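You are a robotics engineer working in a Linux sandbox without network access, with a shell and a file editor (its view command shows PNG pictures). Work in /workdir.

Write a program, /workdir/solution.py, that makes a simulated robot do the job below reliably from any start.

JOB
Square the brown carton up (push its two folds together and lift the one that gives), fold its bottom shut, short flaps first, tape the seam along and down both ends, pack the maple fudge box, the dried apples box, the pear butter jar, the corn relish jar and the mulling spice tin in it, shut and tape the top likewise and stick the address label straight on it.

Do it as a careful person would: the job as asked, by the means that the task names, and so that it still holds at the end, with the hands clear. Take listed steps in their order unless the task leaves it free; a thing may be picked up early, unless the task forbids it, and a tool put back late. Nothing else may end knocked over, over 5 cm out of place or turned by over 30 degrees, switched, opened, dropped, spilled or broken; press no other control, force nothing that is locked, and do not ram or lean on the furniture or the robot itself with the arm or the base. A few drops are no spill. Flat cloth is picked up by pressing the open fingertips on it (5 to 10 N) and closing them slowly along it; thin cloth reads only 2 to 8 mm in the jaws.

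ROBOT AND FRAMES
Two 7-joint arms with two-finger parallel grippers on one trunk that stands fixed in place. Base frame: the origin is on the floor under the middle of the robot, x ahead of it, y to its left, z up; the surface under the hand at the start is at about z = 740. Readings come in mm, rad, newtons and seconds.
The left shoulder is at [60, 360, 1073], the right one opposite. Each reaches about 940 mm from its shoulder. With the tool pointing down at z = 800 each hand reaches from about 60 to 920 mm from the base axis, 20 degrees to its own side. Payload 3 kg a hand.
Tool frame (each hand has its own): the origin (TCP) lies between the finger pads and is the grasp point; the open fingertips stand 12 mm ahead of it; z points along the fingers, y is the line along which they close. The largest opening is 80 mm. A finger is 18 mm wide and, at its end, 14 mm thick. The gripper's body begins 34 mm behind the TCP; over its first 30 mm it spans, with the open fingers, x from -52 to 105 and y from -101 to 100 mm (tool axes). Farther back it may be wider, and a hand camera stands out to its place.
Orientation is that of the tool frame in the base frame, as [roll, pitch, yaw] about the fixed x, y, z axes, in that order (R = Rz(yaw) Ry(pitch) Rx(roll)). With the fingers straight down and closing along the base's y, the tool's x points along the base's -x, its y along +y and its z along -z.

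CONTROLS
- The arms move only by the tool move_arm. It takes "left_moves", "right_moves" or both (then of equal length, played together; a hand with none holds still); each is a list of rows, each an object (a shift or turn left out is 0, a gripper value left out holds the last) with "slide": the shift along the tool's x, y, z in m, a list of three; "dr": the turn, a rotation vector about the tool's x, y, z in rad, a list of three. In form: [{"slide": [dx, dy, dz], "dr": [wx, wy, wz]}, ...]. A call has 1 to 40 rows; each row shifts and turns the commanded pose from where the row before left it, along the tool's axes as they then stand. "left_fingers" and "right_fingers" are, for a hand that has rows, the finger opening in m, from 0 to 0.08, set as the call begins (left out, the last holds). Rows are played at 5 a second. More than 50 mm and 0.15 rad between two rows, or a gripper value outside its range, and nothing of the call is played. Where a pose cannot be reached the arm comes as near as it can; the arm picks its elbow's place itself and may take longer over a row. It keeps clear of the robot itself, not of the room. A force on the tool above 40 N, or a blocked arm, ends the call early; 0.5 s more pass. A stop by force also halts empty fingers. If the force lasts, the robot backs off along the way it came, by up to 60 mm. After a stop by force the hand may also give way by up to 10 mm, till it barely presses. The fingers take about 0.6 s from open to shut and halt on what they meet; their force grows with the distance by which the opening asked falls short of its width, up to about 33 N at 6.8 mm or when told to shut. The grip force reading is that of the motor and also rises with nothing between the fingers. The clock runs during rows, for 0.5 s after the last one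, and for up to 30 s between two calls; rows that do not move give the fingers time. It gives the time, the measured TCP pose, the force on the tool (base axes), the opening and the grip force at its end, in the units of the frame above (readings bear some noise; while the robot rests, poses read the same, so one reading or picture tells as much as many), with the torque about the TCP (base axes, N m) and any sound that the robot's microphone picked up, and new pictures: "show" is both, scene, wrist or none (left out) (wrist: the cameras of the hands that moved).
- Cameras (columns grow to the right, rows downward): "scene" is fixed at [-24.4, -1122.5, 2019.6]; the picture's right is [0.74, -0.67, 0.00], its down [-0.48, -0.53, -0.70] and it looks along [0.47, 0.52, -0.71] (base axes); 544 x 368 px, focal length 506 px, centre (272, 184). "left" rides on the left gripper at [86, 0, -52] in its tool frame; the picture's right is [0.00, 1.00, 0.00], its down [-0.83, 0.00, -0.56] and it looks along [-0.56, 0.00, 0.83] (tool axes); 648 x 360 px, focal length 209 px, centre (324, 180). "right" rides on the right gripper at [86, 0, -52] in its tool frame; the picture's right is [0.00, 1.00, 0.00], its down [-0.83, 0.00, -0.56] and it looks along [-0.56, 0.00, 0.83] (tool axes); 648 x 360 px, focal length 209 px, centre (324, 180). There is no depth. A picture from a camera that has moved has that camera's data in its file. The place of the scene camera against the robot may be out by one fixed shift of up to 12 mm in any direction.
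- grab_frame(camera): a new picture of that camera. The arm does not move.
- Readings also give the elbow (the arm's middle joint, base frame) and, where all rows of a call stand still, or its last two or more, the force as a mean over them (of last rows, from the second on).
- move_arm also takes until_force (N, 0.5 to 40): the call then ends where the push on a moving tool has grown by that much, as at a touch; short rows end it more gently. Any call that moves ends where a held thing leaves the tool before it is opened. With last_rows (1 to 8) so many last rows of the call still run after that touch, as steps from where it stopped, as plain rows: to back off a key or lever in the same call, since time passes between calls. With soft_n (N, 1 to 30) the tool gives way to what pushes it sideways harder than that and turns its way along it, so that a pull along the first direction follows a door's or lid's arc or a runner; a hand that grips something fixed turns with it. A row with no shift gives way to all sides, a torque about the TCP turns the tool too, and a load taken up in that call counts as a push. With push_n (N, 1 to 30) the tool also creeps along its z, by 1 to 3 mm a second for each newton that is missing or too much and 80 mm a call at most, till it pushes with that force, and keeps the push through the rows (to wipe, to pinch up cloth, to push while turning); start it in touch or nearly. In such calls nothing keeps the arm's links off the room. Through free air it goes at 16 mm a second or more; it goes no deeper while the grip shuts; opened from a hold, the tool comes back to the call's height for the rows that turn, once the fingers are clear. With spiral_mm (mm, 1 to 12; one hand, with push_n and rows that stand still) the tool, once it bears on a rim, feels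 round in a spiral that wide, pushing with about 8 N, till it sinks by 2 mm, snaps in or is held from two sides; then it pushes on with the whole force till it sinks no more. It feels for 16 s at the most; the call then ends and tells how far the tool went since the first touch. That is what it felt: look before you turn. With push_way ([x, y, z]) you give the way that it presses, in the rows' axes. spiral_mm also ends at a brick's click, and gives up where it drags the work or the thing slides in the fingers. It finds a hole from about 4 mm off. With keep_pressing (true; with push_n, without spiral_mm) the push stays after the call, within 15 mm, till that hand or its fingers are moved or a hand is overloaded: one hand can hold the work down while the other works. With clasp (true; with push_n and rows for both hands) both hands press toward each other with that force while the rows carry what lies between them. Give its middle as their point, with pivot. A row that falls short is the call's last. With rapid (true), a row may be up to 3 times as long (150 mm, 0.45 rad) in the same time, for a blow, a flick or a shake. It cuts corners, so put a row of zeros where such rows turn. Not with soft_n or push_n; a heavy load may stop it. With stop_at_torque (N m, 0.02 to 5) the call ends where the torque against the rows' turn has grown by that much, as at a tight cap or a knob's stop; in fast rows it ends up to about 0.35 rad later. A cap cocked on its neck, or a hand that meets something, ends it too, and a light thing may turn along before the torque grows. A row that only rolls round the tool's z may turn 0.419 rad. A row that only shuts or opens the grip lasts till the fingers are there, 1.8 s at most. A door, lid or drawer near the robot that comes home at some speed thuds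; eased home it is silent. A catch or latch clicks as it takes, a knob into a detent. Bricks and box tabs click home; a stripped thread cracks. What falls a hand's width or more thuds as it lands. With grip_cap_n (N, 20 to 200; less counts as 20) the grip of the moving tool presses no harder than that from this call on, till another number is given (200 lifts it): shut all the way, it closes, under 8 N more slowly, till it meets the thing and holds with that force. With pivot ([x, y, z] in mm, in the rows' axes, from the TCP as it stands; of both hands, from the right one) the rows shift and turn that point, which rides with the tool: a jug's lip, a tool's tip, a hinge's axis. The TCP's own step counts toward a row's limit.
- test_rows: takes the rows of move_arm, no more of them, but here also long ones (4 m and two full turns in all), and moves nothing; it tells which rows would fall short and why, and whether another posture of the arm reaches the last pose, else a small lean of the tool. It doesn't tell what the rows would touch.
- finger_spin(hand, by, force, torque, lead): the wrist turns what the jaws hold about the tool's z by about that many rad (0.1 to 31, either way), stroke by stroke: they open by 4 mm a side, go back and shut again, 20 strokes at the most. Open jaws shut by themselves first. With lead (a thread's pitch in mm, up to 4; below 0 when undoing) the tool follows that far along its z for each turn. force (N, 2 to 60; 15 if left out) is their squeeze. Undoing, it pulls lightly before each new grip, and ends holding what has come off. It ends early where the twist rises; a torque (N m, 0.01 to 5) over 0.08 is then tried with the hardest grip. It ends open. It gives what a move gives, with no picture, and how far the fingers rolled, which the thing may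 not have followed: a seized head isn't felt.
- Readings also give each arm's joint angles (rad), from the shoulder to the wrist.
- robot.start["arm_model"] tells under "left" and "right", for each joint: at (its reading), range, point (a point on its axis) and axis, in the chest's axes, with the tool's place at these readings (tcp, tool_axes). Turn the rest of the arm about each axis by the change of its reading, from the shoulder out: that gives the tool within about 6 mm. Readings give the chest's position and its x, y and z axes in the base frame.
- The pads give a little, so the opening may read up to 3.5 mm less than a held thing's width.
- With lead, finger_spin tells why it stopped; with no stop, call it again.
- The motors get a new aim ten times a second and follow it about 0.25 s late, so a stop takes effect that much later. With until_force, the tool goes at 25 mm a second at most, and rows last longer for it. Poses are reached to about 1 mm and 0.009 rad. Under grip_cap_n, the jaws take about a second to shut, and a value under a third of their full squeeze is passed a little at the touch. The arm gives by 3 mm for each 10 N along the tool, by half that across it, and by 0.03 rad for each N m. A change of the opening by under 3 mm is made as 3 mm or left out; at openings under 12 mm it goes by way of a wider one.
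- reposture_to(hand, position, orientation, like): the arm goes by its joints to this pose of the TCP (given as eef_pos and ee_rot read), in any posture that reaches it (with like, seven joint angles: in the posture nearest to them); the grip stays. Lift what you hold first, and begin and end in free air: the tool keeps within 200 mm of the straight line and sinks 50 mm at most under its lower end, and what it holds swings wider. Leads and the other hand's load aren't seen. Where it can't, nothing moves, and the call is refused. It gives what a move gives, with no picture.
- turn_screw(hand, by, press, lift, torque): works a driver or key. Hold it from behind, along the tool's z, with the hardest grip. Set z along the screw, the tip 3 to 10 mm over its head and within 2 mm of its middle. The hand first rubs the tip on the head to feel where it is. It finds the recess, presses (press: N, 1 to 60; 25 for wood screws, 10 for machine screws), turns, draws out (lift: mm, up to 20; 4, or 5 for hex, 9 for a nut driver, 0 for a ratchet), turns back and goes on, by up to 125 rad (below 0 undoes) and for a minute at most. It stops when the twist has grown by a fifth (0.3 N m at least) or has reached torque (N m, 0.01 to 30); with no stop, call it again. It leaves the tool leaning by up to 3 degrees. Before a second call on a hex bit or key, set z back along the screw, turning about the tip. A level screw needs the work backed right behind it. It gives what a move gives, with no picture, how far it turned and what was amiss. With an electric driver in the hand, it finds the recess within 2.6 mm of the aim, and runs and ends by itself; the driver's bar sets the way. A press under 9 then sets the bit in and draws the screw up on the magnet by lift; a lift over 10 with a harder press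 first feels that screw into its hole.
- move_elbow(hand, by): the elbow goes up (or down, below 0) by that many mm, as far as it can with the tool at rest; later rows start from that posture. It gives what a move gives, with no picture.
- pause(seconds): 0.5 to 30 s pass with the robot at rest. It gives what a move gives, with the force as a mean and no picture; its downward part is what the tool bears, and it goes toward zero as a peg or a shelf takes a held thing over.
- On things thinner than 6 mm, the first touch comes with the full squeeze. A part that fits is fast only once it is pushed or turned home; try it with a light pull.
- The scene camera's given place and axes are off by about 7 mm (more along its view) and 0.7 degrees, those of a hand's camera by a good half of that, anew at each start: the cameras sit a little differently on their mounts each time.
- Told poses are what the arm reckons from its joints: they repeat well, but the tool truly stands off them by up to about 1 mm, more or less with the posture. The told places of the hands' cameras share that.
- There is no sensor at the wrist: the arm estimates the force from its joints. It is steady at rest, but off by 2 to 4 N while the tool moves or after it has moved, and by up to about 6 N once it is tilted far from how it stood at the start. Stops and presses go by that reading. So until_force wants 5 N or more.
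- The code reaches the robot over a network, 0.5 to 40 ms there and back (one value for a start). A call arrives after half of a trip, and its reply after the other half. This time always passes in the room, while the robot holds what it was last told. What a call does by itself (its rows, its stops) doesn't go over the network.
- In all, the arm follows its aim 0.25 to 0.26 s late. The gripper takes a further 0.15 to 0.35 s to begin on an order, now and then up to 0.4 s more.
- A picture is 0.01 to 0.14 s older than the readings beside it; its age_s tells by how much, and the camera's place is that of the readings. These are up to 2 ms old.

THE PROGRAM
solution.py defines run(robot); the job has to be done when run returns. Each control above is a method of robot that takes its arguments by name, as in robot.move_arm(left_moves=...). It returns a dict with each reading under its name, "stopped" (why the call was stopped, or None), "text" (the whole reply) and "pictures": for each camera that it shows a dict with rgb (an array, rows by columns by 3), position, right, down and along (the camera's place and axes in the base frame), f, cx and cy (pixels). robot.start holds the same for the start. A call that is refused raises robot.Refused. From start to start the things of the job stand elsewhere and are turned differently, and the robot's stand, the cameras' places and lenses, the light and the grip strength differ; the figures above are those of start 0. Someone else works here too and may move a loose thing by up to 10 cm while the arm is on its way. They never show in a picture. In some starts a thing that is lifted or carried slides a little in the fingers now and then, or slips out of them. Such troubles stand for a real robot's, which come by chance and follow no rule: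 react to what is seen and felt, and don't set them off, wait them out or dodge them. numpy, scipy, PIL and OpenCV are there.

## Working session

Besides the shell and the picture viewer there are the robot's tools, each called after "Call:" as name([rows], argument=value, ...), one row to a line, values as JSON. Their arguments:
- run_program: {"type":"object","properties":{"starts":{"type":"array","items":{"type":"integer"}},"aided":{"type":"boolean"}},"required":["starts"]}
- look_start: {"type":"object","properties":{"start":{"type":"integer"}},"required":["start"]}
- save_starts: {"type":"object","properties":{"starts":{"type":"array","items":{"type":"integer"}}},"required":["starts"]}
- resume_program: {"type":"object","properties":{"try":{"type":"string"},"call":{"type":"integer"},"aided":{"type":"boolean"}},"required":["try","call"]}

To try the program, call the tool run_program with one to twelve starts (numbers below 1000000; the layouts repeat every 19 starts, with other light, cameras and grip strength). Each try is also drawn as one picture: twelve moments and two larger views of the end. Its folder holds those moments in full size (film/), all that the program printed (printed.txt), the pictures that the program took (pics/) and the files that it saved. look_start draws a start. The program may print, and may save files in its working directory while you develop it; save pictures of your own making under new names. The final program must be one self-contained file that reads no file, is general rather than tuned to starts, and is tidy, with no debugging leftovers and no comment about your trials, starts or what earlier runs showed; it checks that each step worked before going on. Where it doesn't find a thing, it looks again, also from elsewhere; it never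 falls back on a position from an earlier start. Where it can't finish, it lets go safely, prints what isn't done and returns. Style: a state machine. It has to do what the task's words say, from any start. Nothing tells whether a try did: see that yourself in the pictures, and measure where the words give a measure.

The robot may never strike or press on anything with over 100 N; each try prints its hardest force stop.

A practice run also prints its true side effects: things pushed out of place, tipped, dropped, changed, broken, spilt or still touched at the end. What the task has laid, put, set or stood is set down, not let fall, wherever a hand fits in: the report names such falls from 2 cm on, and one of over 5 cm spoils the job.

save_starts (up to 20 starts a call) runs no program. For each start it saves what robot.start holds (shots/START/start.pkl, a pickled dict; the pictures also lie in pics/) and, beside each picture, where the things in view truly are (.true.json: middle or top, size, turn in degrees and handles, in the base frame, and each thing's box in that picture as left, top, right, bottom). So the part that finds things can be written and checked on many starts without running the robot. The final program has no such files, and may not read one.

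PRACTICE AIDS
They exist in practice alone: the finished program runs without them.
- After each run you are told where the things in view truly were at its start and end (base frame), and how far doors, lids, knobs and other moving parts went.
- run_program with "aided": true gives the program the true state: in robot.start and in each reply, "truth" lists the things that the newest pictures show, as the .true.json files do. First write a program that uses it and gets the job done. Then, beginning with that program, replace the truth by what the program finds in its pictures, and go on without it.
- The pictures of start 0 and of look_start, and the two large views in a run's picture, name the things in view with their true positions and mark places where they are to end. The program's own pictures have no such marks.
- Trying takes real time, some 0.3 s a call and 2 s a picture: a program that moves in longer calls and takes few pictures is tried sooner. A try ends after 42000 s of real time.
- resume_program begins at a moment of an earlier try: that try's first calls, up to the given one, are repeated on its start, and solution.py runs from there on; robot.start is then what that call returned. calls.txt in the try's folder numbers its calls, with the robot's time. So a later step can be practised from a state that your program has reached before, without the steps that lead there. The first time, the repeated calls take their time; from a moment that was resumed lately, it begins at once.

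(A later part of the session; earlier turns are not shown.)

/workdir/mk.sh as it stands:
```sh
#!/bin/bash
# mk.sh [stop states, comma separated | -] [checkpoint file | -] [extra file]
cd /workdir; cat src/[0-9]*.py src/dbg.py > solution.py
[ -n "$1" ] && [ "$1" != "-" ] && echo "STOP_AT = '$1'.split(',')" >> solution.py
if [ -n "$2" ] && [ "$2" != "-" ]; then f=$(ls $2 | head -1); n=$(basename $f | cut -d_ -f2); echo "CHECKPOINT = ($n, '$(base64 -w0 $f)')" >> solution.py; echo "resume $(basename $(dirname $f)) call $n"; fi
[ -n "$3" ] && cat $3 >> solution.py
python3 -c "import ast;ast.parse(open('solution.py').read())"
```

```bash
cd /workdir && ./mk.sh - -
```

```text
(no output)
```

Call:
run_program(starts=[96,97,99,101,102,103], aided=true)

```text
start 96: the program ran to its end; ended at 989 s after 396 calls; force stops 0; side effects: none; picture: runs/107_start96/film.png
truly, at the start (base frame, mm): brown carton middle [731.0, -300.0, 742.0], turned -75.0 degrees; maple fudge box middle [741.0, 8.0, 758.0], turned 94.0 degrees; brown carton inside top [683.0, -312.0, 818.0], turned -75.0 degrees; dried apples box middle [610.0, -6.0, 762.0], turned 148.0 degrees; pear butter jar middle [603.0, -142.0, 763.0], turned 79.0 degrees; corn relish jar middle [789.0, -105.0, 763.0], turned 3.0 degrees; mulling spice tin middle [711.0, -102.0, 760.0], turned -16.0 degrees; address label middle [850.0, 20.0, 815.0], turned -72.0 degrees; brown carton back bottom flap middle [678.0, -469.0, 751.0], turned to 0.0 degrees (shut 90.0, open 0.0); brown carton front bottom flap middle [640.0, -324.0, 742.0], turned to 0.0 degrees (shut 90.0, open 0.0); brown carton left bottom flap middle [636.0, -293.0, 748.0], turned to 0.0 degrees (shut 90.0, open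 0.0); brown carton right bottom flap middle [690.0, -497.0, 744.0], turned to -0.0 degrees (shut 90.0, open 0.0); brown carton back wall middle [769.0, -445.0, 751.0], turned to 178.0 degrees (shut 90.0, open 0.0); brown carton left wall middle [723.0, -271.0, 748.0], turned to 2.0 degrees (shut 90.0, open 0.0); label feeder middle [875.0, 28.0, 777.0], turned -72.0 degrees
truly, at the end (base frame, mm): brown carton middle [605.0, -144.0, 798.0], turned 163.0 degrees; maple fudge box middle [593.0, 92.0, 758.0], turned 74.0 degrees; brown carton inside top [627.0, -71.0, 748.0], turned 163.0 degrees; dried apples box middle [682.0, 253.0, 762.0], turned 73.0 degrees; pear butter jar middle [742.0, 313.0, 763.0], turned 12.0 degrees; corn relish jar middle [599.0, 267.0, 763.0], turned -109.0 degrees; mulling spice tin middle [769.0, 238.0, 760.0], turned -82.0 degrees; address label middle [850.0, 20.0, 815.0], turned -72.0 degrees; brown carton front top flap middle [594.0, -180.0, 861.0], turned to -79.5 degrees (shut 90.0, open 0.0); brown carton back top flap middle [655.0, 40.0, 861.0], turned to -77.0 degrees (shut 90.0, open 0.0); brown carton right top flap middle [522.0, -38.0, 888.0], turned to -0.0 degrees (shut 90.0, open 0.0); brown carton back wall middle [644.0, 4.0, 797.0], turned to 92.5 degrees (shut 90.0, open 0.0)
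truly, parts that move: brown carton back bottom flap turns from 90 (shut) to 0 (open) degrees: 0 at the start, -0.3 to 90.3 on the way, 90.1 at the end; brown carton front bottom flap turns from 90 (shut) to 0 (open) degrees: 0 at the start, -3.6 to 89.9 on the way, 89.8 at the end; brown carton left bottom flap turns from 90 (shut) to 0 (open) degrees: 0 at the start, 0 to 110.8 on the way, 89.8 at the end; brown carton right bottom flap turns from 90 (shut) to 0 (open) degrees: -0 at the start, -0 to 115.6 on the way, 89.8 at the end; brown carton back wall turns from 90 (shut) to 0 (open) degrees: 178 at the start, 45 to 178 on the way, 92.5 at the end; brown carton left wall turns from 90 (shut) to 0 (open) degrees: 2 at the start, 2 to 135 on the way, 87.5 at the end; brown carton left top flap turns from 90 (shut) to 0 (open) degrees: 0 at the start, 0 to 0 on the way, 0 at the end; brown carton front top flap turns from 90 (shut) to 0 (open) degrees: 0 at the start, -153.9 to 0.3 on the way, -79.5 at the end
pack: there is no way to move the maple fudge box
pack: there is no way to move the maple fudge box
pack: there is no way to move the maple fudge box
pack: there is no way to move the maple fudge box
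pack: there is no way to move the maple fudge box
pack: there is no way to move the maple fudge box
Not done: pack the goods; fold the top shut; tape the top; stick the label on
ended #396 t=989

start 97: the program ran to its end; ended at 1215 s after 506 calls; force stops 0; side effects: maple fudge box was let fall 4 cm into its place; dried apples box was let fall 3 cm into its place; pear butter jar was let fall 2 cm into its place; corn relish jar was let fall 2 cm into its place; mulling spice tin was let fall 4 cm into its place; picture: runs/107_start97/film.png
truly, at the start (base frame, mm): brown carton middle [706.0, -224.0, 742.0], turned -88.0 degrees; maple fudge box middle [692.0, -47.0, 758.0], turned -131.0 degrees; brown carton inside top [657.0, -226.0, 818.0], turned -88.0 degrees; dried apples box middle [848.0, 91.0, 762.0], turned -153.0 degrees; pear butter jar middle [586.0, -48.0, 763.0], turned -94.0 degrees; corn relish jar middle [714.0, 74.0, 763.0], turned -98.0 degrees; mulling spice tin middle [798.0, 224.0, 760.0], turned 32.0 degrees; address label middle [838.0, -44.0, 815.0], turned -98.0 degrees; brown carton front bottom flap middle [613.0, -228.0, 742.0], turned to 0.0 degrees (shut 90.0, open 0.0); brown carton left bottom flap middle [615.0, -197.0, 748.0], turned to 0.0 degrees (shut 90.0, open 0.0); brown carton back bottom flap middle [618.0, -377.0, 751.0], turned to 0.0 degrees (shut 90.0, open 0.0); label feeder middle [864.0, -47.0, 777.0], turned -98.0 degrees; brown carton left wall middle [705.0, -194.0, 748.0], turned to 2.0 degrees (shut 90.0, open 0.0); brown carton back wall middle [712.0, -374.0, 751.0], turned to 178.0 degrees (shut 90.0, open 0.0); brown carton right wall middle [713.0, -404.0, 744.0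], turned to 2.0 degrees (shut 90.0, open 0.0)
truly, at the end (base frame, mm): brown carton middle [611.0, -237.0, 797.0], turned 147.0 degrees; address label middle [673.0, -154.0, 855.0], turned -125.0 degrees; brown carton front top flap middle [632.0, -205.0, 853.0], turned to 90.1 degrees (shut 90.0, open 0.0); brown carton left top flap middle [707.0, -210.0, 849.0], turned to 89.8 degrees (shut 90.0, open 0.0); brown carton right top flap middle [593.0, -132.0, 849.0], turned to 89.8 degrees (shut 90.0, open 0.0); brown carton left wall middle [740.0, -229.0, 797.0], turned to 87.5 degrees (shut 90.0, open 0.0); brown carton back top flap middle [669.0, -137.0, 853.0], turned to 90.1 degrees (shut 90.0, open 0.0); red tape gun middle [824.0, -588.0, 769.0], turned 18.0 degrees
truly, parts that move: brown carton front bottom flap turns from 90 (shut) to 0 (open) degrees: 0 at the start, -3.6 to 90 on the way, 90 at the end; brown carton left bottom flap turns from 90 (shut) to 0 (open) degrees: 0 at the start, 0 to 112.1 on the way, 89.7 at the end; brown carton back bottom flap turns from 90 (shut) to 0 (open) degrees: 0 at the start, -0.5 to 90.2 on the way, 90 at the end; brown carton left wall turns from 90 (shut) to 0 (open) degrees: 2 at the start, 2 to 135 on the way, 87.5 at the end; brown carton back wall turns from 90 (shut) to 0 (open) degrees: 178 at the start, 45 to 178 on the way, 92.5 at the end; brown carton right wall turns from 90 (shut) to 0 (open) degrees: 2 at the start, 2 to 135 on the way, 87.5 at the end; brown carton back top flap turns from 90 (shut) to 0 (open) degrees: 0 at the start, -151.1 to 90.3 on the way, 90.1 at the end; brown carton front top flap turns from 90 (shut) to 0 (open) degrees: 0 at the start, -151.8 to 90.3 on the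 way, 90.1 at the end
clear: a move was cut short: stopped in row 14 (left hand): the held thing left the tool; the commanded pose is now the measured one
The parcel is done.
ended #506 t=1215

start 99: the program ran to its end; ended at 1130 s after 482 calls; force stops 0; side effects: maple fudge box was let fall 2 cm into its place; pear butter jar was let fall 3 cm into its place; mulling spice tin was let fall 3 cm into its place; picture: runs/107_start99/film.png
truly, at the start (base frame, mm): brown carton middle [749.0, -267.0, 742.0], turned -91.0 degrees; maple fudge box middle [731.0, -48.0, 758.0], turned 129.0 degrees; brown carton inside top [700.0, -266.0, 818.0], turned -91.0 degrees; dried apples box middle [715.0, 56.0, 762.0], turned -82.0 degrees; pear butter jar middle [607.0, -17.0, 763.0], turned -108.0 degrees; corn relish jar middle [582.0, 199.0, 763.0], turned -92.0 degrees; mulling spice tin middle [631.0, 106.0, 760.0], turned -68.0 degrees; address label middle [887.0, 30.0, 815.0], turned -86.0 degrees; brown carton back bottom flap middle [654.0, -415.0, 751.0], turned to 0.0 degrees (shut 90.0, open 0.0); brown carton front bottom flap middle [655.0, -265.0, 742.0], turned to 0.0 degrees (shut 90.0, open 0.0); brown carton left bottom flap middle [660.0, -235.0, 748.0], turned to 0.0 degrees (shut 90.0, open 0.0); brown carton right bottom flap middle [657.0, -446.0, 744.0], turned to -0.0 degrees (shut 90.0, open 0.0); brown carton back wall middle [747.0, -417.0, 751.0], turned to 178.0 degrees (shut 90.0, open 0.0); brown carton left wall middle [750.0, -237.0, 748.0], turned to 2.0 degrees (shut 90.0, open 0.0); brown carton right wall middle [747.0, -447.0, 744.0], turned to 2.0 degrees (shut 90.0, open 0.0); brown carton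 left top flap middle [840.0, -238.0, 748.0], turned to 0.0 degrees (shut 90.0, open 0.0)
truly, at the end (base frame, mm): brown carton middle [618.0, -239.0, 797.0], turned 149.0 degrees; address label middle [668.0, -147.0, 855.0], turned -121.0 degrees; brown carton front top flap middle [637.0, -206.0, 853.0], turned to 90.1 degrees (shut 90.0, open 0.0); brown carton left top flap middle [712.0, -208.0, 849.0], turned to 89.8 degrees (shut 90.0, open 0.0); red tape gun middle [754.0, -595.0, 769.0], turned 16.0 degrees; brown carton right top flap middle [596.0, -135.0, 849.0], turned to 89.9 degrees (shut 90.0, open 0.0); brown carton left wall middle [746.0, -226.0, 797.0], turned to 87.5 degrees (shut 90.0, open 0.0); brown carton back top flap middle [671.0, -137.0, 853.0], turned to 90.2 degrees (shut 90.0, open 0.0); brown carton right wall middle [562.0, -117.0, 797.0], turned to 87.5 degrees (shut 90.0, open 0.0)
truly, parts that move: brown carton back bottom flap turns from 90 (shut) to 0 (open) degrees: 0 at the start, -0.4 to 90.3 on the way, 90 at the end; brown carton front bottom flap turns from 90 (shut) to 0 (open) degrees: 0 at the start, -3.6 to 90.1 on the way, 90 at the end; brown carton left bottom flap turns from 90 (shut) to 0 (open) degrees: 0 at the start, 0 to 113 on the way, 89.7 at the end; brown carton right bottom flap turns from 90 (shut) to 0 (open) degrees: -0 at the start, -0 to 113.4 on the way, 89.7 at the end; brown carton back wall turns from 90 (shut) to 0 (open) degrees: 178 at the start, 45.3 to 178 on the way, 92.5 at the end; brown carton left wall turns from 90 (shut) to 0 (open) degrees: 2 at the start, 2 to 134.7 on the way, 87.5 at the end; brown carton right wall turns from 90 (shut) to 0 (open) degrees: 2 at the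 start, 2 to 134.7 on the way, 87.5 at the end; brown carton left top flap turns from 90 (shut) to 0 (open) degrees: 0 at the start, 0 to 112.1 on the way, 89.8 at the end
The parcel is done.
ended #482 t=1130

start 101: the program ran to its end; ended at 1335 s after 625 calls; force stops 0; side effects: maple fudge box was let fall 4 cm into its place; dried apples box was let fall 3 cm into its place; pear butter jar was let fall 3 cm into its place; corn relish jar was let fall 3 cm into its place; mulling spice tin was let fall 3 cm into its place; picture: runs/107_start101/film.png
truly, at the start (base frame, mm): brown carton middle [719.0, -239.0, 742.0], turned -113.0 degrees; maple fudge box middle [774.0, -40.0, 758.0], turned -171.0 degrees; brown carton inside top [673.0, -219.0, 818.0], turned -113.0 degrees; dried apples box middle [716.0, 221.0, 762.0], turned -118.0 degrees; pear butter jar middle [659.0, -42.0, 763.0], turned 96.0 degrees; corn relish jar middle [635.0, 53.0, 763.0], turned 104.0 degrees; mulling spice tin middle [722.0, 48.0, 760.0], turned -73.0 degrees; address label middle [809.0, 72.0, 815.0], turned -91.0 degrees; brown carton back bottom flap middle [574.0, -340.0, 751.0], turned to 0.0 degrees (shut 90.0, open 0.0); brown carton right bottom flap middle [565.0, -369.0, 744.0], turned to -0.0 degrees (shut 90.0, open 0.0); brown carton back wall middle [660.0, -376.0, 751.0], turned to 178.0 degrees (shut 90.0, open 0.0); brown carton front bottom flap middle [632.0, -202.0, 742.0], turned to 0.0 degrees (shut 90.0, open 0.0); brown carton left bottom flap middle [648.0, -176.0, 748.0], turned to 0.0 degrees (shut 90.0, open 0.0); brown carton back top flap middle [746.0, -413.0, 751.0], turned to 0.0 degrees (shut 90.0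, open 0.0); brown carton left wall middle [731.0, -211.0, 748.0], turned to 2.0 degrees (shut 90.0, open 0.0); brown carton front top flap middle [805.0, -276.0, 742.0], turned to 0.0 degrees (shut 90.0, open 0.0)
truly, at the end (base frame, mm): brown carton middle [611.0, -240.0, 797.0], turned 149.0 degrees; address label middle [666.0, -151.0, 855.0], turned -122.0 degrees; brown carton front top flap middle [631.0, -208.0, 853.0], turned to 90.2 degrees (shut 90.0, open 0.0); brown carton left top flap middle [706.0, -210.0, 849.0], turned to 89.9 degrees (shut 90.0, open 0.0); brown carton right top flap middle [590.0, -136.0, 849.0], turned to 89.9 degrees (shut 90.0, open 0.0); brown carton left wall middle [740.0, -228.0, 797.0], turned to 87.5 degrees (shut 90.0, open 0.0); brown carton back top flap middle [665.0, -138.0, 853.0], turned to 90.2 degrees (shut 90.0, open 0.0); red tape gun middle [804.0, -609.0, 769.0], turned -8.0 degrees; brown carton right wall middle [557.0, -118.0, 797.0], turned to 87.5 degrees (shut 90.0, open 0.0)
truly, parts that move: brown carton back bottom flap turns from 90 (shut) to 0 (open) degrees: 0 at the start, -0.6 to 90.3 on the way, 90 at the end; brown carton right bottom flap turns from 90 (shut) to 0 (open) degrees: -0 at the start, -0 to 112.4 on the way, 89.7 at the end; brown carton back wall turns from 90 (shut) to 0 (open) degrees: 178 at the start, 45 to 178 on the way, 92.5 at the end; brown carton front bottom flap turns from 90 (shut) to 0 (open) degrees: 0 at the start, -3.6 to 90 on the way, 90 at the end; brown carton left bottom flap turns from 90 (shut) to 0 (open) degrees: 0 at the start, 0 to 110.9 on the way, 89.7 at the end; brown carton back top flap turns from 90 (shut) to 0 (open) degrees: 0 at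 the start, -151.6 to 90.3 on the way, 90.2 at the end; brown carton left wall turns from 90 (shut) to 0 (open) degrees: 2 at the start, 2 to 135 on the way, 87.5 at the end; brown carton front top flap turns from 90 (shut) to 0 (open) degrees: 0 at the start, -153.4 to 90.3 on the way, 90.2 at the end
start tape: the tape does not come off the roll
The parcel is done.
ended #625 t=1335

start 102: the program ran to its end; ended at 1155 s after 498 calls; force stops 0; side effects: maple fudge box was let fall 3 cm into its place; dried apples box was let fall 3 cm into its place; pear butter jar was let fall 3 cm into its place; mulling spice tin was let fall 4 cm into its place; picture: runs/107_start102/film.png
truly, at the start (base frame, mm): brown carton middle [758.0, -255.0, 742.0], turned -84.0 degrees; maple fudge box middle [615.0, -12.0, 758.0], turned 16.0 degrees; brown carton inside top [708.0, -261.0, 818.0], turned -84.0 degrees; dried apples box middle [661.0, 214.0, 762.0], turned 147.0 degrees; pear butter jar middle [694.0, 93.0, 763.0], turned 100.0 degrees; corn relish jar middle [594.0, -111.0, 763.0], turned 107.0 degrees; mulling spice tin middle [829.0, -97.0, 760.0], turned -82.0 degrees; address label middle [835.0, 30.0, 815.0], turned -90.0 degrees; brown carton left bottom flap middle [665.0, -235.0, 748.0], turned to 0.0 degrees (shut 90.0, open 0.0); brown carton front bottom flap middle [664.0, -265.0, 742.0], turned to 0.0 degrees (shut 90.0, open 0.0); label feeder middle [861.0, 30.0, 777.0], turned -90.0 degrees; brown carton back bottom flap middle [680.0, -414.0, 751.0], turned to 0.0 degrees (shut 90.0, open 0.0); brown carton left wall middle [755.0, -225.0, 748.0], turned to 2.0 degrees (shut 90.0, open 0.0)
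truly, at the end (base frame, mm): brown carton middle [614.0, -237.0, 797.0], turned 142.0 degrees; address label middle [681.0, -159.0, 855.0], turned -129.0 degrees; brown carton front top flap middle [637.0, -207.0, 853.0], turned to 90.2 degrees (shut 90.0, open 0.0); brown carton left top flap middle [712.0, -218.0, 849.0], turned to 89.9 degrees (shut 90.0, open 0.0); red tape gun middle [754.0, -628.0, 769.0], turned 8.0 degrees; brown carton left wall middle [743.0, -240.0, 797.0], turned to 87.6 degrees (shut 90.0, open 0.0); brown carton right top flap middle [605.0, -131.0, 849.0], turned to 89.9 degrees (shut 90.0, open 0.0); brown carton back top flap middle [680.0, -142.0, 853.0], turned to 90.2 degrees (shut 90.0, open 0.0)
truly, parts that move: brown carton left bottom flap turns from 90 (shut) to 0 (open) degrees: 0 at the start, 0 to 113.1 on the way, 89.7 at the end; brown carton front bottom flap turns from 90 (shut) to 0 (open) degrees: 0 at the start, -3.2 to 90.1 on the way, 90 at the end; brown carton back bottom flap turns from 90 (shut) to 0 (open) degrees: 0 at the start, -0.4 to 90.3 on the way, 90 at the end; brown carton left wall turns from 90 (shut) to 0 (open) degrees: 2 at the start, 2 to 135 on the way, 87.6 at the end; brown carton back wall turns from 90 (shut) to 0 (open) degrees: 178 at the start, 45 to 178 on the way, 92.4 at the end; brown carton back top flap turns from 90 (shut) to 0 (open) degrees: 0 at the start, -151.8 to 90.3 on the way, 90.2 at the end; brown carton right bottom flap turns from 90 (shut) to 0 (open) degrees: -0 at the start, -0 to 113 on the way, 89.7 at the end; brown carton right wall turns from 90 (shut) to 0 (open) degrees: 2 at the start, 2 to 135 on the way, 87.6 at the end
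The parcel is done.
ended #498 t=1155

start 103: the program ran to its end; ended at 1200 s after 516 calls; force stops 1, the hardest at 40 N; side effects: maple fudge box was let fall 4 cm into its place; dried apples box was let fall 3 cm into its place; pear butter jar was let fall 3 cm into its place; corn relish jar was let fall 2 cm into its place; mulling spice tin was let fall 3 cm into its place; picture: runs/107_start103/film.png
truly, at the start (base frame, mm): brown carton middle [672.0, -370.0, 742.0], turned -81.0 degrees; maple fudge box middle [706.0, -142.0, 758.0], turned -126.0 degrees; brown carton inside top [623.0, -378.0, 818.0], turned -81.0 degrees; dried apples box middle [745.0, -27.0, 762.0], turned -31.0 degrees; pear butter jar middle [604.0, -151.0, 763.0], turned -89.0 degrees; corn relish jar middle [607.0, -73.0, 763.0], turned 130.0 degrees; mulling spice tin middle [659.0, 66.0, 760.0], turned 158.0 degrees; address label middle [861.0, -50.0, 815.0], turned -81.0 degrees; brown carton left bottom flap middle [578.0, -355.0, 748.0], turned to 0.0 degrees (shut 90.0, open 0.0); brown carton front bottom flap middle [579.0, -385.0, 742.0], turned to 0.0 degrees (shut 90.0, open 0.0); brown carton back bottom flap middle [603.0, -533.0, 751.0], turned to 0.0 degrees (shut 90.0, open 0.0); brown carton left wall middle [667.0, -340.0, 748.0], turned to 2.0 degrees (shut 90.0, open 0.0); brown carton back wall middle [696.0, -518.0, 751.0], turned to 178.0 degrees (shut 90.0, open 0.0); brown carton left top flap middle [756.0, -326.0, 748.0], turned to 0.0 degrees (shut 90.0, open 0.0); brown carton front top flap middle [765.0, -355.0, 742.0], turned to 0.0 degrees (shut 90.0, open 0.0); brown carton back top flap middle [788.0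, -503.0, 751.0], turned to 0.0 degrees (shut 90.0, open 0.0)
truly, at the end (base frame, mm): brown carton middle [658.0, -318.0, 797.0], turned 179.0 degrees; address label middle [660.0, -210.0, 855.0], turned -91.0 degrees; brown carton front top flap middle [658.0, -280.0, 853.0], turned to 90.1 degrees (shut 90.0, open 0.0); brown carton right top flap middle [587.0, -238.0, 849.0], turned to 89.8 degrees (shut 90.0, open 0.0); brown carton right wall middle [549.0, -239.0, 797.0], turned to 87.5 degrees (shut 90.0, open 0.0); brown carton back top flap middle [654.0, -202.0, 853.0], turned to 90.1 degrees (shut 90.0, open 0.0); brown carton left top flap middle [725.0, -244.0, 849.0], turned to 89.8 degrees (shut 90.0, open 0.0); brown carton back wall middle [654.0, -164.0, 797.0], turned to 92.5 degrees (shut 90.0, open 0.0)
truly, parts that move: brown carton left bottom flap turns from 90 (shut) to 0 (open) degrees: 0 at the start, 0 to 113.4 on the way, 89.7 at the end; brown carton front bottom flap turns from 90 (shut) to 0 (open) degrees: 0 at the start, -3.6 to 90.1 on the way, 90 at the end; brown carton back bottom flap turns from 90 (shut) to 0 (open) degrees: 0 at the start, -0.6 to 90.3 on the way, 90 at the end; brown carton left wall turns from 90 (shut) to 0 (open) degrees: 2 at the start, 2 to 134.3 on the way, 87.5 at the end; brown carton back wall turns from 90 (shut) to 0 (open) degrees: 178 at the start, 45.7 to 178 on the way, 92.5 at the end; brown carton left top flap turns from 90 (shut) to 0 (open) degrees: 0 at the start, 0 to 112.8 on the way, 89.8 at the end; brown carton front top flap turns from 90 (shut) to 0 (open) degrees: 0 at the start, -149.2 to 90.2 on the way, 90.1 at the end; brown carton back top flap turns from 90 (shut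) to 0 (open) degrees: 0 at the start, -151.7 to 90.3 on the way, 90.1 at the end
fetch gun: a move was cut short: stopped in row 1 (right hand): the force on the tool passed its limit at 40 N (the readings are from after the stop); the commanded pose is now the measured one
The parcel is done.
ended #516 t=1200
```

```bash
cd /workdir && grep "maple\|^== \(clear\|pack\|flip\|fold\|swivel\)" runs/107_start96/log.txt | cut -c1-120 | head -30; awk '/== flip/{f=1} f' runs/107_start96/log.txt | sed 's/ e\[[^]]*\]//g; s/  */ /g' | cut -c1-150 | head -45
```

```text
== clear #9 t=11 [41 28 -6 95 -2 56 96] [-24  24  17 103  -2  53 -87]
== clear #22 t=54 [-12  35  23 108 -20  40 -84] [ -7  -8  -6 129  -1  58 -13]
== clear #33 t=76 [ -8  49  23  83 -22  51 -85] [ -7  -8  -6 129  -1  58 -13]
== clear #44 t=103 [-62  57  65 121 -32  46 -86] [ -7  -8  -6 129  -1  58 -13]
== clear #55 t=127 [-30  49  41  93 -40  52 -80] [ -7  -8  -6 129  -1  58 -13]
 >#57 see_good maple  [740.7   8.8] true [ 0.8  0.2 18. ] yaw-0 tilt0 sc0.78 0.5s
 >#61 see_good maple  [685.4   8.8] true [ 0.8  0.6 18. ] yaw+0 tilt0 sc0.75 0.5s
== clear #61 t=139 [  5  52  30  83 -30  52  17] [ -7  -8  -6 129  -1  58 -13]
 >#63 see_good maple  [685.4   9.9] true [ 1.9  0.5 18. ] yaw+0 tilt0 sc0.75 0.5s
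 >#72 see_good maple  [583.4 188.5] true [ 1.2  1.  18. ] yaw+1 tilt0 sc0.77 0.4s
== clear #72 t=159 [-30  34  47 124 -41  38 -60] [ -7  -8  -6 129  -1  58 -13]
== flip #265 t=596 [ 19  16  18  99  -5  64 -28] [   0   15    2   99    0   64 -110]
== fold_out #282 t=639 [ 16   6  13 124  -2  49 -26] [   3   25   10   96   -5   58 -107]
== pack #291 t=664 [ 13   6  17 124  -2  49 -25] [   2   25   10   96   -5   58 -106]
 >#294 see_good maple  [589.4 122.7] true [ 9.8  4.6 18. ] yaw+0 tilt0 sc0.78 0.4s
== pack #294 t=675 [   2   24   13  125   16   31 -107] [ -6   0   6 135  21  42 -88]
 >#313 see_good maple  [592.6  93.9] true [ 1.7  1.  18. ] yaw+0 tilt0 sc0.69 0.2s
== pack #313 t=731 [ 16   6  13 124  -1  49 -26] [  -6   26   21   96  -10   59 -103]
 >#332 see_good maple  [593.   93.7] true [ 1.6  0.5 18. ] yaw+0 tilt0 sc0.70 0.2s
== pack #332 t=791 [ 16   6  13 124  -2  49 -26] [  -7   27   22   95  -11   59 -102]
 >#351 see_good maple  [592.6  93.5] true [ 1.3  0.8 18. ] yaw+1 tilt0 sc0.70 0.2s
== pack #351 t=850 [ 16   6  13 124  -2  49 -26] [  -6   27   22   95  -11   59 -102]
 >#370 see_good maple  [593.1  94.5] true [ 2.5  0.7 18. ] yaw+0 tilt0 sc0.71 0.2s
== pack #370 t=910 [ 16   6  13 124  -1  49 -26] [  -7   27   22   95  -11   59 -102]
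 >#389 see_good maple  [593.1  93.7] true [ 1.6  0.4 18. ] yaw+0 tilt0 sc0.71 0.2s
== pack #389 t=972 [ 16   6  13 125  -1  48 -26] [  -7   27   22   96  -12   59 -102]
== flip #265 t=596 [ 19 16 18 99 -5 64 -28] [ 0 15 2 99 0 64 -110]
 #266 t=602 L[ 712 -38 1000] F[ 0.2 -0.9 2.6] w80.0 R[ 565 -330 1000] F[0.8 0. 0.7] w80.0 
 >#268 see_carton [ 639.5 -182.7] 153.3 sk89 [90 90 90 90] true [ 1.4 78.3 131. ] yaw+1 tilt90 fb89 ft0 kb90 kw92 lb89 lw87 rb89 rw87 sc0.54 2.6s
 #269 t=608 L[686 -88 847] F[ 0.7 -1.6 0.2] w80.0 R[ 592 -275 847] F[ 2.3 -0.4 -0.1] w80.0 
 #270 t=610 L[ 683 -100 847] F[3.5 3.3 0.7] w80.0 R[ 599 -265 847] F[-0.1 -4.7 -0.9] w80.0 
 #271 t=612 L[ 682 -100 887] F[ 4.1 3.7 -0.3] w80.0 R[ 599 -265 887] F[-1.2 -6.3 -0.7] w80.0 
 #272 t=620 L[649 19 896] F[1.2 4.3 0. ] w80.0 R[ 596 -158 898] F[ 1.8 -6.2 1.8] w80.0 
 #273 t=623 L[652 19 865] F[1.5 4.5 2.1] w80.0 R[ 598 -158 864] F[ 1.4 -5.8 -0.9] w80.0 
 #274 t=625 L[653 18 827] F[3.3 4.9 4.2] w80.0 R[ 599 -159 826] F[ 0.7 -6.3 4.5] w80.0 
 #275 t=627 L[655 29 824] F[-0.5 -2.5 1.6] w80.0 R[ 594 -168 825] F[ 3.1 1.5 -0.5] w80.0 
 #276 t=629 L[ 683 124 1050] F[-0.1 -1.3 0.8] w80.0 R[ 564 -264 1050] F[ 0.7 -0.1 -0.8] w80.0 
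 #277 t=633 L[ 522 331 1058] F[ 0.3 -0.7 1. ] w80.0 R[ 539 -480 1060] F[1.4 1.4 0.2] w80.0 
 #278 t=634 repose L[ 520 330 1060] F[ 0.6 -0.1 1.4] w80.0 
 #279 t=635 repose R[ 541 -480 1060] F[ 1.2 0.1 -0.4] w80.0 
 #280 t=639 L[535 83 984] F[0. 0.2 1.3] w80.0 R[ 713 -223 984] F[ 1.2 -0.4 0.3] w80.0 
 >#282 see_carton [623.2 -67.6] 162.8 sk92 [0 0 0 0] true [-4.3 78.6 58. ] yaw+0 tilt90 ft0 kt0 kw92 lb89 lw87 rw87 sc0.52 4.6s
 (58 s)
== fold_out #282 t=639 [ 16 6 13 124 -2 49 -26] [ 3 25 10 96 -5 58 -107]
 #283 t=647 L[640 -12 980] F[-0.9 0.2 -0.3] w60.1 R[ 606 -123 981] F[ 1.1 0.6 -0.6] w60.1 
 >#285 see_carton [623.7 -68. ] 162.8 sk92 [0 0 0 0] true [-3.7 78.4 58. ] yaw+0 tilt90 fb89 ft0 kt0 kw92 lw87 rw87 sc0.48 2.6s
 #286 t=651 L[642 -10 926] F[ 0.6 -0.7 1.5] w60.1 R[ 606 -125 926] F[0.3 0.3 0. ] w60.1 
 #287 t=658 L[657 39 823] F[2.4 6.9 0.1] w60.1 R[ 592 -174 823] F[ 0.2 -4.6 1.1] w60.1 
 #288 t=662 L[674 94 952] F[-0.1 0. 0. ] w60.1 R[ 574 -230 952] F[ 0.2 -1.1 -1.1] w60.1 
 #289 t=664 L[535 84 986] F[0.9 0.3 0.9] w80.0 R[ 712 -221 985] F[ 1.2 0. -0.1] w80.0 
 >#291 see_carton [622.9 -68. ] 162.5 sk92 [-80 0 -77 0] true [-5.8 77.8 58. ] yaw+1 tilt90 ft-79 kt-77 kw92 lb89 lw87 rw87 sc0.57 3.5s
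 (31 s)
== pack #291 t=664 [ 13 6 17 124 -2 49 -25] [ 2 25 10 96 -5 58 -106]
 #292 t=670 R[ 570 -334 975] F[ 1.6 -0.1 -0.8] w80.0 
 #293 t=675 L[583 191 826] F[-0.1 -1.2 1.9] w62.9 
 >#294 see_good maple [589.4 122.7] true [ 9.8 4.6 18. ] yaw+0 tilt0 sc0.78 0.4s
 (9 s)
== pack #294 t=675 [ 2 24 13 125 16 31 -107] [ -6 0 6 135 21 42 -88]
 (1 s)
== recover #294 t=675 [ 2 24 13 125 16 31 -107] [ -6 0 6 135 21 42 -88]
 #295 t=679 
 #296 t=680 R[ 567 -341 1004] F[ 0.8 0.8 -1.2] w80.0 
 #297 t=680 R[ 568 -341 1034] F[ 0.9 0. -0.4] w80.0 
 #298 t=683 repose R[ 540 -480 1060] F[ 1.6 -1. -0.2] w80.0 
 #299 t=684 L[586 198 856] F[ 0.9 -1.5 -2. ] w62.9 
 #300 t=686 L[ 585 198 1035] F[ 0.2 -1.3 -0.7] w62.9 
 #301 t=689 repose L[ 520 330 1060] F[ 0.2 -0.8 0.4] w62.9 
 #302 t=692 L[ 620 149 1010] F[ 0.5 0. -0.1] w80.0 R[ 620 -380 1010] F[ 1.7 0.5 -0.6] w80.0 
 #305 t=695 L[700 130 974] F[-1.7 0.7 0.5] w80.0 R[ 700 -480 974] F[ 0.8 -1. 0.8] w80.0 
 #308 t=700 L[621 -20 975] F[0.8 0. 1.1] w80.0 R[ 701 -449 975] F[ 1.5 0. -0.2] w80.0 
 #311 t=731 L[536 85 984] F[ 1.1 -0.7 0.7] w80.0 R[ 714 -221 985] F[ 0.8 -0.1 -0.8] w80.0 
```

```bash
cd /workdir && wc -l src/*.py && cat src/50_plan.py
```

```text
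   162 src/10_geom.py
   322 src/30_vision.py
   314 src/40_things.py
   196 src/45_body.py
   249 src/50_plan.py
   525 src/60_skills.py
   669 src/70_job.py
   115 src/dbg.py
  2552 total


# ---------------------------------------------------------------- planning

# The carton's yaw when it is stood up, when it is taped and when it is packed.
FIRST_YAW, TAPE_YAW, PACK_YAW = 118.0, 152.0, 163.0
OVERHANG = 34.0
PACK_DEPTH = 10.0
SPARE_OPENING = 15.0


def flat_solids(frame):
    return [block((-106, -131, 0), (256, 131, 14), frame)]


def flat_room(frame):
    """The room that the lying carton and the fingers at its folds take."""
    return [block((-108, -132, 0), (258, 132, 160), frame), block((-135, -50, 0), (290, 50, 60), frame),
            block((-190, -105, 50), (-108, 105, 160), frame), block((-245, -18, 15), (-108, 18, 160), frame)]


def standing_room(frame):
    return [block((-130, -105, 0), (130, 105, 270), frame)]


def turning_room(frame):
    return [drum(0, 0, 136, 0, 270, frame)]


def pack_room(frame):
    """The room that the standing carton, its open flaps and the clasping hands take."""
    return [block((-112, -82, 0), (112, 82, 270), frame), block((-106, -156, 45), (106, 156, 135), frame),
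            block((-103, -195, 76), (103, 195, 200), frame), block((-18, -225, 0), (18, 225, 80), frame)]


def tape_room(frame):
    """The room that the standing carton and the gun at its far end take."""
    return turning_room(frame) + [block((-320, -32, 15), (-100, 32, 200), frame)]


def clasp_room(frame):
    """The room that the left hand's camera takes when the taped carton is clasped."""
    return [block((-25, -262, 0), (85, -80, 80), frame)]


def open_carton(frame):
    """The carton as it stands while it is packed."""
    carton = Carton(frame, 90)
    carton.upper, carton.lower = [-78, 0, -78, 0], SHUT
    return carton.solids(frame)


def choose_site(room, feeder, xs, ys, yaws):
    """The site nearest to the first x, y and yaw whose room is clear of the feeder."""
    def cost(site):
        x, y, yaw = site
        gap = clearance(room(level(x, y, TABLE, yaw)), feeder, 12.0)
        return abs(x - xs[0]) + abs(y - ys[0]) + 3 * abs(yaw - yaws[0]) - 8 * gap

    x, y, yaw = min(itertools.product(xs, ys, yaws), key=cost)
    return level(x, y, TABLE, yaw)


def drag_path(start, goal, obstacles):
    """Frames that take the flat carton to its site, as clear of other things as can be."""
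    def path_by(shares):
        shift = (goal.p - start.p) * (*shares[:2], 0)
        return [start, level(*(start.p + shift), start.yaw + shares[2] * wrap(goal.yaw - start.yaw)), goal]

    def cost(path):
        frames = [a.toward(b, t) for a, b in zip(path, path[1:]) for t in (0.1, 0.3, 0.5, 0.7, 1)]
        gaps = [clearance(flat_solids(frame), obstacles, 25.0) for frame in frames]
        return sum((25 - gap) ** 2 for gap in gaps) + sum(a.gap(b)[0] for a, b in zip(path, path[1:]))

    return min((path_by(shares) for shares in itertools.product((0.5, 0, 1), repeat=3)), key=cost)[1:]


Grasp = collections.namedtuple("Grasp", "yaw pitch roll depth")


def grasp_pose(good, frame, grasp):
    """The tool pose that takes a good standing at a frame, the fingers some depth down its sides."""
    R = turn(heading(grasp.yaw), grasp.roll) @ down(grasp.yaw, grasp.pitch)
    return tips_at(frame.at(0, 0, good.shape.height - grasp.depth / 2), R, inset=grasp.depth / 2)


def grasp_room(good, pose, obstacles):
    """The clearance of the open hand as it comes down to a grasp."""
    opening = good.shape.width + SPARE_OPENING
    return min(clearance(hand_solids(opening, pose.moved(EZ * up)), obstacles, 12.0) for up in (0, 35))


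def find_grasp(body, hand, good, frame, obstacles, facing, pitches, rolls, depths):
    """The plainest grasp of a good that is clear of the obstacles and in reach, or None."""
    def awkwardness(grasp):
        return abs(wrap(grasp.yaw - facing)) / 8 + abs(grasp.pitch) + 2 * abs(grasp.roll) - 2 * grasp.depth

    yaws = facing + np.arange(0, 360, 15) if good.shape.kind == "drum" else (frame.yaw, frame.yaw + 180)
    options = sorted(itertools.starmap(Grasp, itertools.product(yaws, pitches, rolls, depths)), key=awkwardness)
    best, most = None, 1.5
    for grasp in options:
        pose = grasp_pose(good, frame, grasp)
        room = grasp_room(good, pose, obstacles)
        if room > most and body.reaches(hand, pose) and body.reaches(hand, pose.moved(EZ * 90)):
            best, most = grasp, room + 1
            if room > 5:
                break
    return best


# Where each good goes in the carton, in the order of packing: x, y and the pitch of the hand.
# The boxes fill one row; the round things come down beside them.
SLOTS = {"maple fudge box": (-56, 24, 14), "dried apples box": (59, 23, 12),
         "pear butter jar": (-62, -25, 14), "corn relish jar": (62, -25, 14),
         "mulling spice tin": (-1, -21, -10)}


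class Layout:
    """What stands where on the table, and where the work is done."""

    def __init__(self, body, edges, label, gun, flat, goods):
        self.body = body
        self.front, self.left = edges
        self.label, self.flat = label, flat
        self.gun = self.gun_home = gun
        self.goods = sorted(goods, key=lambda good: list(SLOTS).index(good.name))
        feeder = feeder_solids(label)
        self.flat_site = choose_site(flat_room, feeder, self.front + 131 - OVERHANG - np.arange(0, 25, 8),
                                     np.arange(-125, -200, -10), [-90])
        nearest = self.front + 76
        xs, ys = np.arange(max(nearest, 636), nearest - 1, -5), np.arange(-70, -160, -5)
        self.first_site = choose_site(standing_room, feeder, xs, ys, [FIRST_YAW])
        xs = np.arange(xs[0], max(nearest - 13, 615), -4)
        self.pack_site = choose_site(pack_room, feeder, xs, ys, PACK_YAW + np.arange(0, 16, 3))
        x = max(nearest, 622)
        self.tape_site = choose_site(tape_room, feeder, [x], x - 792 - np.arange(0, 50, 5), [TAPE_YAW])
        self.kept_free = (flat_room(self.flat_site) + turning_room(self.first_site)
                          + tape_room(self.tape_site) + clasp_room(self.tape_site)
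                          + turning_room(self.pack_site) + pack_room(self.pack_site))

    def around(self, frame, reach):
        """The part of the table within reach of a frame."""
        x, y, _ = np.clip(frame.p, (self.front, -900, 0), (950, self.left, TABLE))
        return max(x - reach, self.front), min(x + reach, 950), max(y - reach, -900), min(y + reach, self.left)

    def obstacles(self, but=None):
        """What stands on the table, the carton aside."""
        solids = feeder_solids(self.label) + gun_solids(self.gun)
        for good in self.goods:
            if good is not but and not good.packed:
                solids += good.solids()
        return solids

    def goods_in(self, room):
        return [good for good in self.goods if not good.packed and clearance(good.solids(), room) < 0]

    def packing_grasp(self, good, carton):
        """How the left hand takes a good when its turn to be packed has come, or None."""
        later = self.goods[self.goods.index(good) + 1:]
        obstacles = feeder_solids(self.label) + carton
        obstacles += [other.solids()[0] for other in later if not other.packed]
        return find_grasp(self.body, LEFT, good, good.frame, obstacles, PACK_YAW + 90,
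                          [SLOTS[good.name][2]], [0], [PACK_DEPTH])

    def is_ready(self, good):
        """Whether a good is out of the way and can be packed from where it stands."""
        return (clearance(good.solids(), self.kept_free) > 8
                and self.packing_grasp(good, open_carton(self.pack_site)) is not None)

    def would_be_ready(self, goods, moved, spot):
        moved.frame, before = spot, moved.frame
        ready = all(self.is_ready(good) for good in goods)
        moved.frame = before
        return ready

    def parking_grasp(self, hands, good, frame, obstacles):
        """The first of these hands that can take a good and its grasp, or None."""
        for hand in hands:
            grasp = find_grasp(self.body, hand, good, frame, obstacles, -40 if hand == LEFT else 30,
                               (0, 10, 20, 30, 40), (0, -12, 12), (22, 15))
            if grasp:
                return hand, grasp
        return None

    def free_spots(self, good, obstacles, near, yaw):
        """Places with room round them for a good and the fingers, the nearest to a point first."""
        spots = [level(x, y, TABLE, yaw) for x in np.arange(self.front + good.shape.width / 2 + 20, 860, 12)
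                 for y in np.arange(self.left - good.shape.length / 2 - 12, -250, -12)]
        spots.sort(key=lambda spot: np.linalg.norm((spot.p - near) * (0.6, 1, 0)))
        for side in (26, 16):
            half = vec(good.shape.length / 2 + 10, good.shape.width / 2 + side, 0)
            for spot in spots:
                if clearance([block(-half, half + (0, 0, 80), spot)], obstacles, 1.0) > 0:
                    yield spot

    def parking_move(self, good, carton):
        """How to carry a good to where it is ready, or to the left hand: (hand, grasp, spot), or None."""
        obstacles = self.obstacles(but=good) + carton
        hand, grasp = self.parking_grasp(HANDS, good, good.frame, obstacles) or (None, None)
        if hand is None:
            return None
        if hand == LEFT:
            spots = self.free_spots(good, obstacles, self.pack_site.at(40, -330, 0), PACK_YAW + 90)
            spots = (spot for spot in spots if clearance(good.solids(spot), self.kept_free) > 12)
        else:
            spots = self.free_spots(good, obstacles, vec(self.front + 120, 0, TABLE), 0)
        ready = [good] + [other for other in self.goods if not other.packed and self.is_ready(other)]
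        for spot in itertools.islice(spots, 200):
            pose = grasp_pose(good, spot, grasp._replace(yaw=spot.yaw, roll=0))
            if grasp_room(good, pose, obstacles) > 5 and self.body.reaches(hand, pose):
                if hand == LEFT and self.would_be_ready(ready, good, spot):
                    return hand, grasp, spot
                if hand == RIGHT and self.parking_grasp([LEFT], good, spot, obstacles):
                    return hand, grasp, spot
        return None

    def low_way(self, hand, good, start, goal, lift, carton):
        """Tool poses that carry a good at some lift over the table and round what stands on it, or None."""
        obstacles, middle = self.obstacles(but=good) + carton, halfway(hand, start, goal)
        for via in [middle] + [middle.moved(heading(yaw) * mm) for mm in (45, 90) for yaw in range(0, 360, 45)]:
            if via is middle or (via.p[0] > self.front + 50 and via.p[1] < self.left - 40):
                keys = [pose.moved(EZ * lift) for pose in (start, via, goal)]
                poses = [a.toward(b, share) for a, b in zip(keys, keys[1:]) for share in np.linspace(0.125, 1, 8)]
                moving = (good.solids(pose @ start.inv() @ good.frame) + hand_solids(good.shape.width, pose)
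                          for pose in poses)
                if all(clearance(parts, obstacles, 6.0) > 5 for parts in moving) and self.body.reaches(hand, keys[1]):
                    return keys
        return None

    def sliding_move(self, good, carton):
        """How to draw a good out of a tight place by its top: (hand, tool pose, shift), or None."""
        obstacles = self.obstacles(but=good) + carton
        shifts = [heading(180 + side) * mm for mm in (55, 80, 105) for side in (0, 30, -30, 60, -60)]
        for shift in shifts:
            way = [good.solids(good.frame.moved(shift * share))[0] for share in (0.5, 1)]
            if good.frame.p[0] + shift[0] > self.front + 50 and clearance(way, obstacles) > 4:
                if self.parking_grasp(HANDS, good, good.frame.moved(shift), obstacles):
                    break
        else:
            return None
        end = good.frame.R[:, 0] * -np.sign(good.frame.R[0, 0]) * (good.shape.length - good.shape.width) * 0.7
        for pitch, share, hand, side in itertools.product((0, 10, 20), (0, 0.6, 1.15), HANDS, (0, 45, -45)):
            point = good.frame.at(0, 0, good.shape.height) + end * share
            yaw = yaw_of(point - self.body.chain[hand].points[1]) + side
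            pose = tips_at(point, down(yaw, pitch), edge=9 if pitch else 0)
            fingers = [part for at in (pose, pose.moved(shift)) for part in hand_solids(0, at)]
            if clearance(fingers, obstacles) > 2.5 and self.body.reaches(hand, pose.moved(-EZ * 4)):
                return hand, pose, shift
        return None
```

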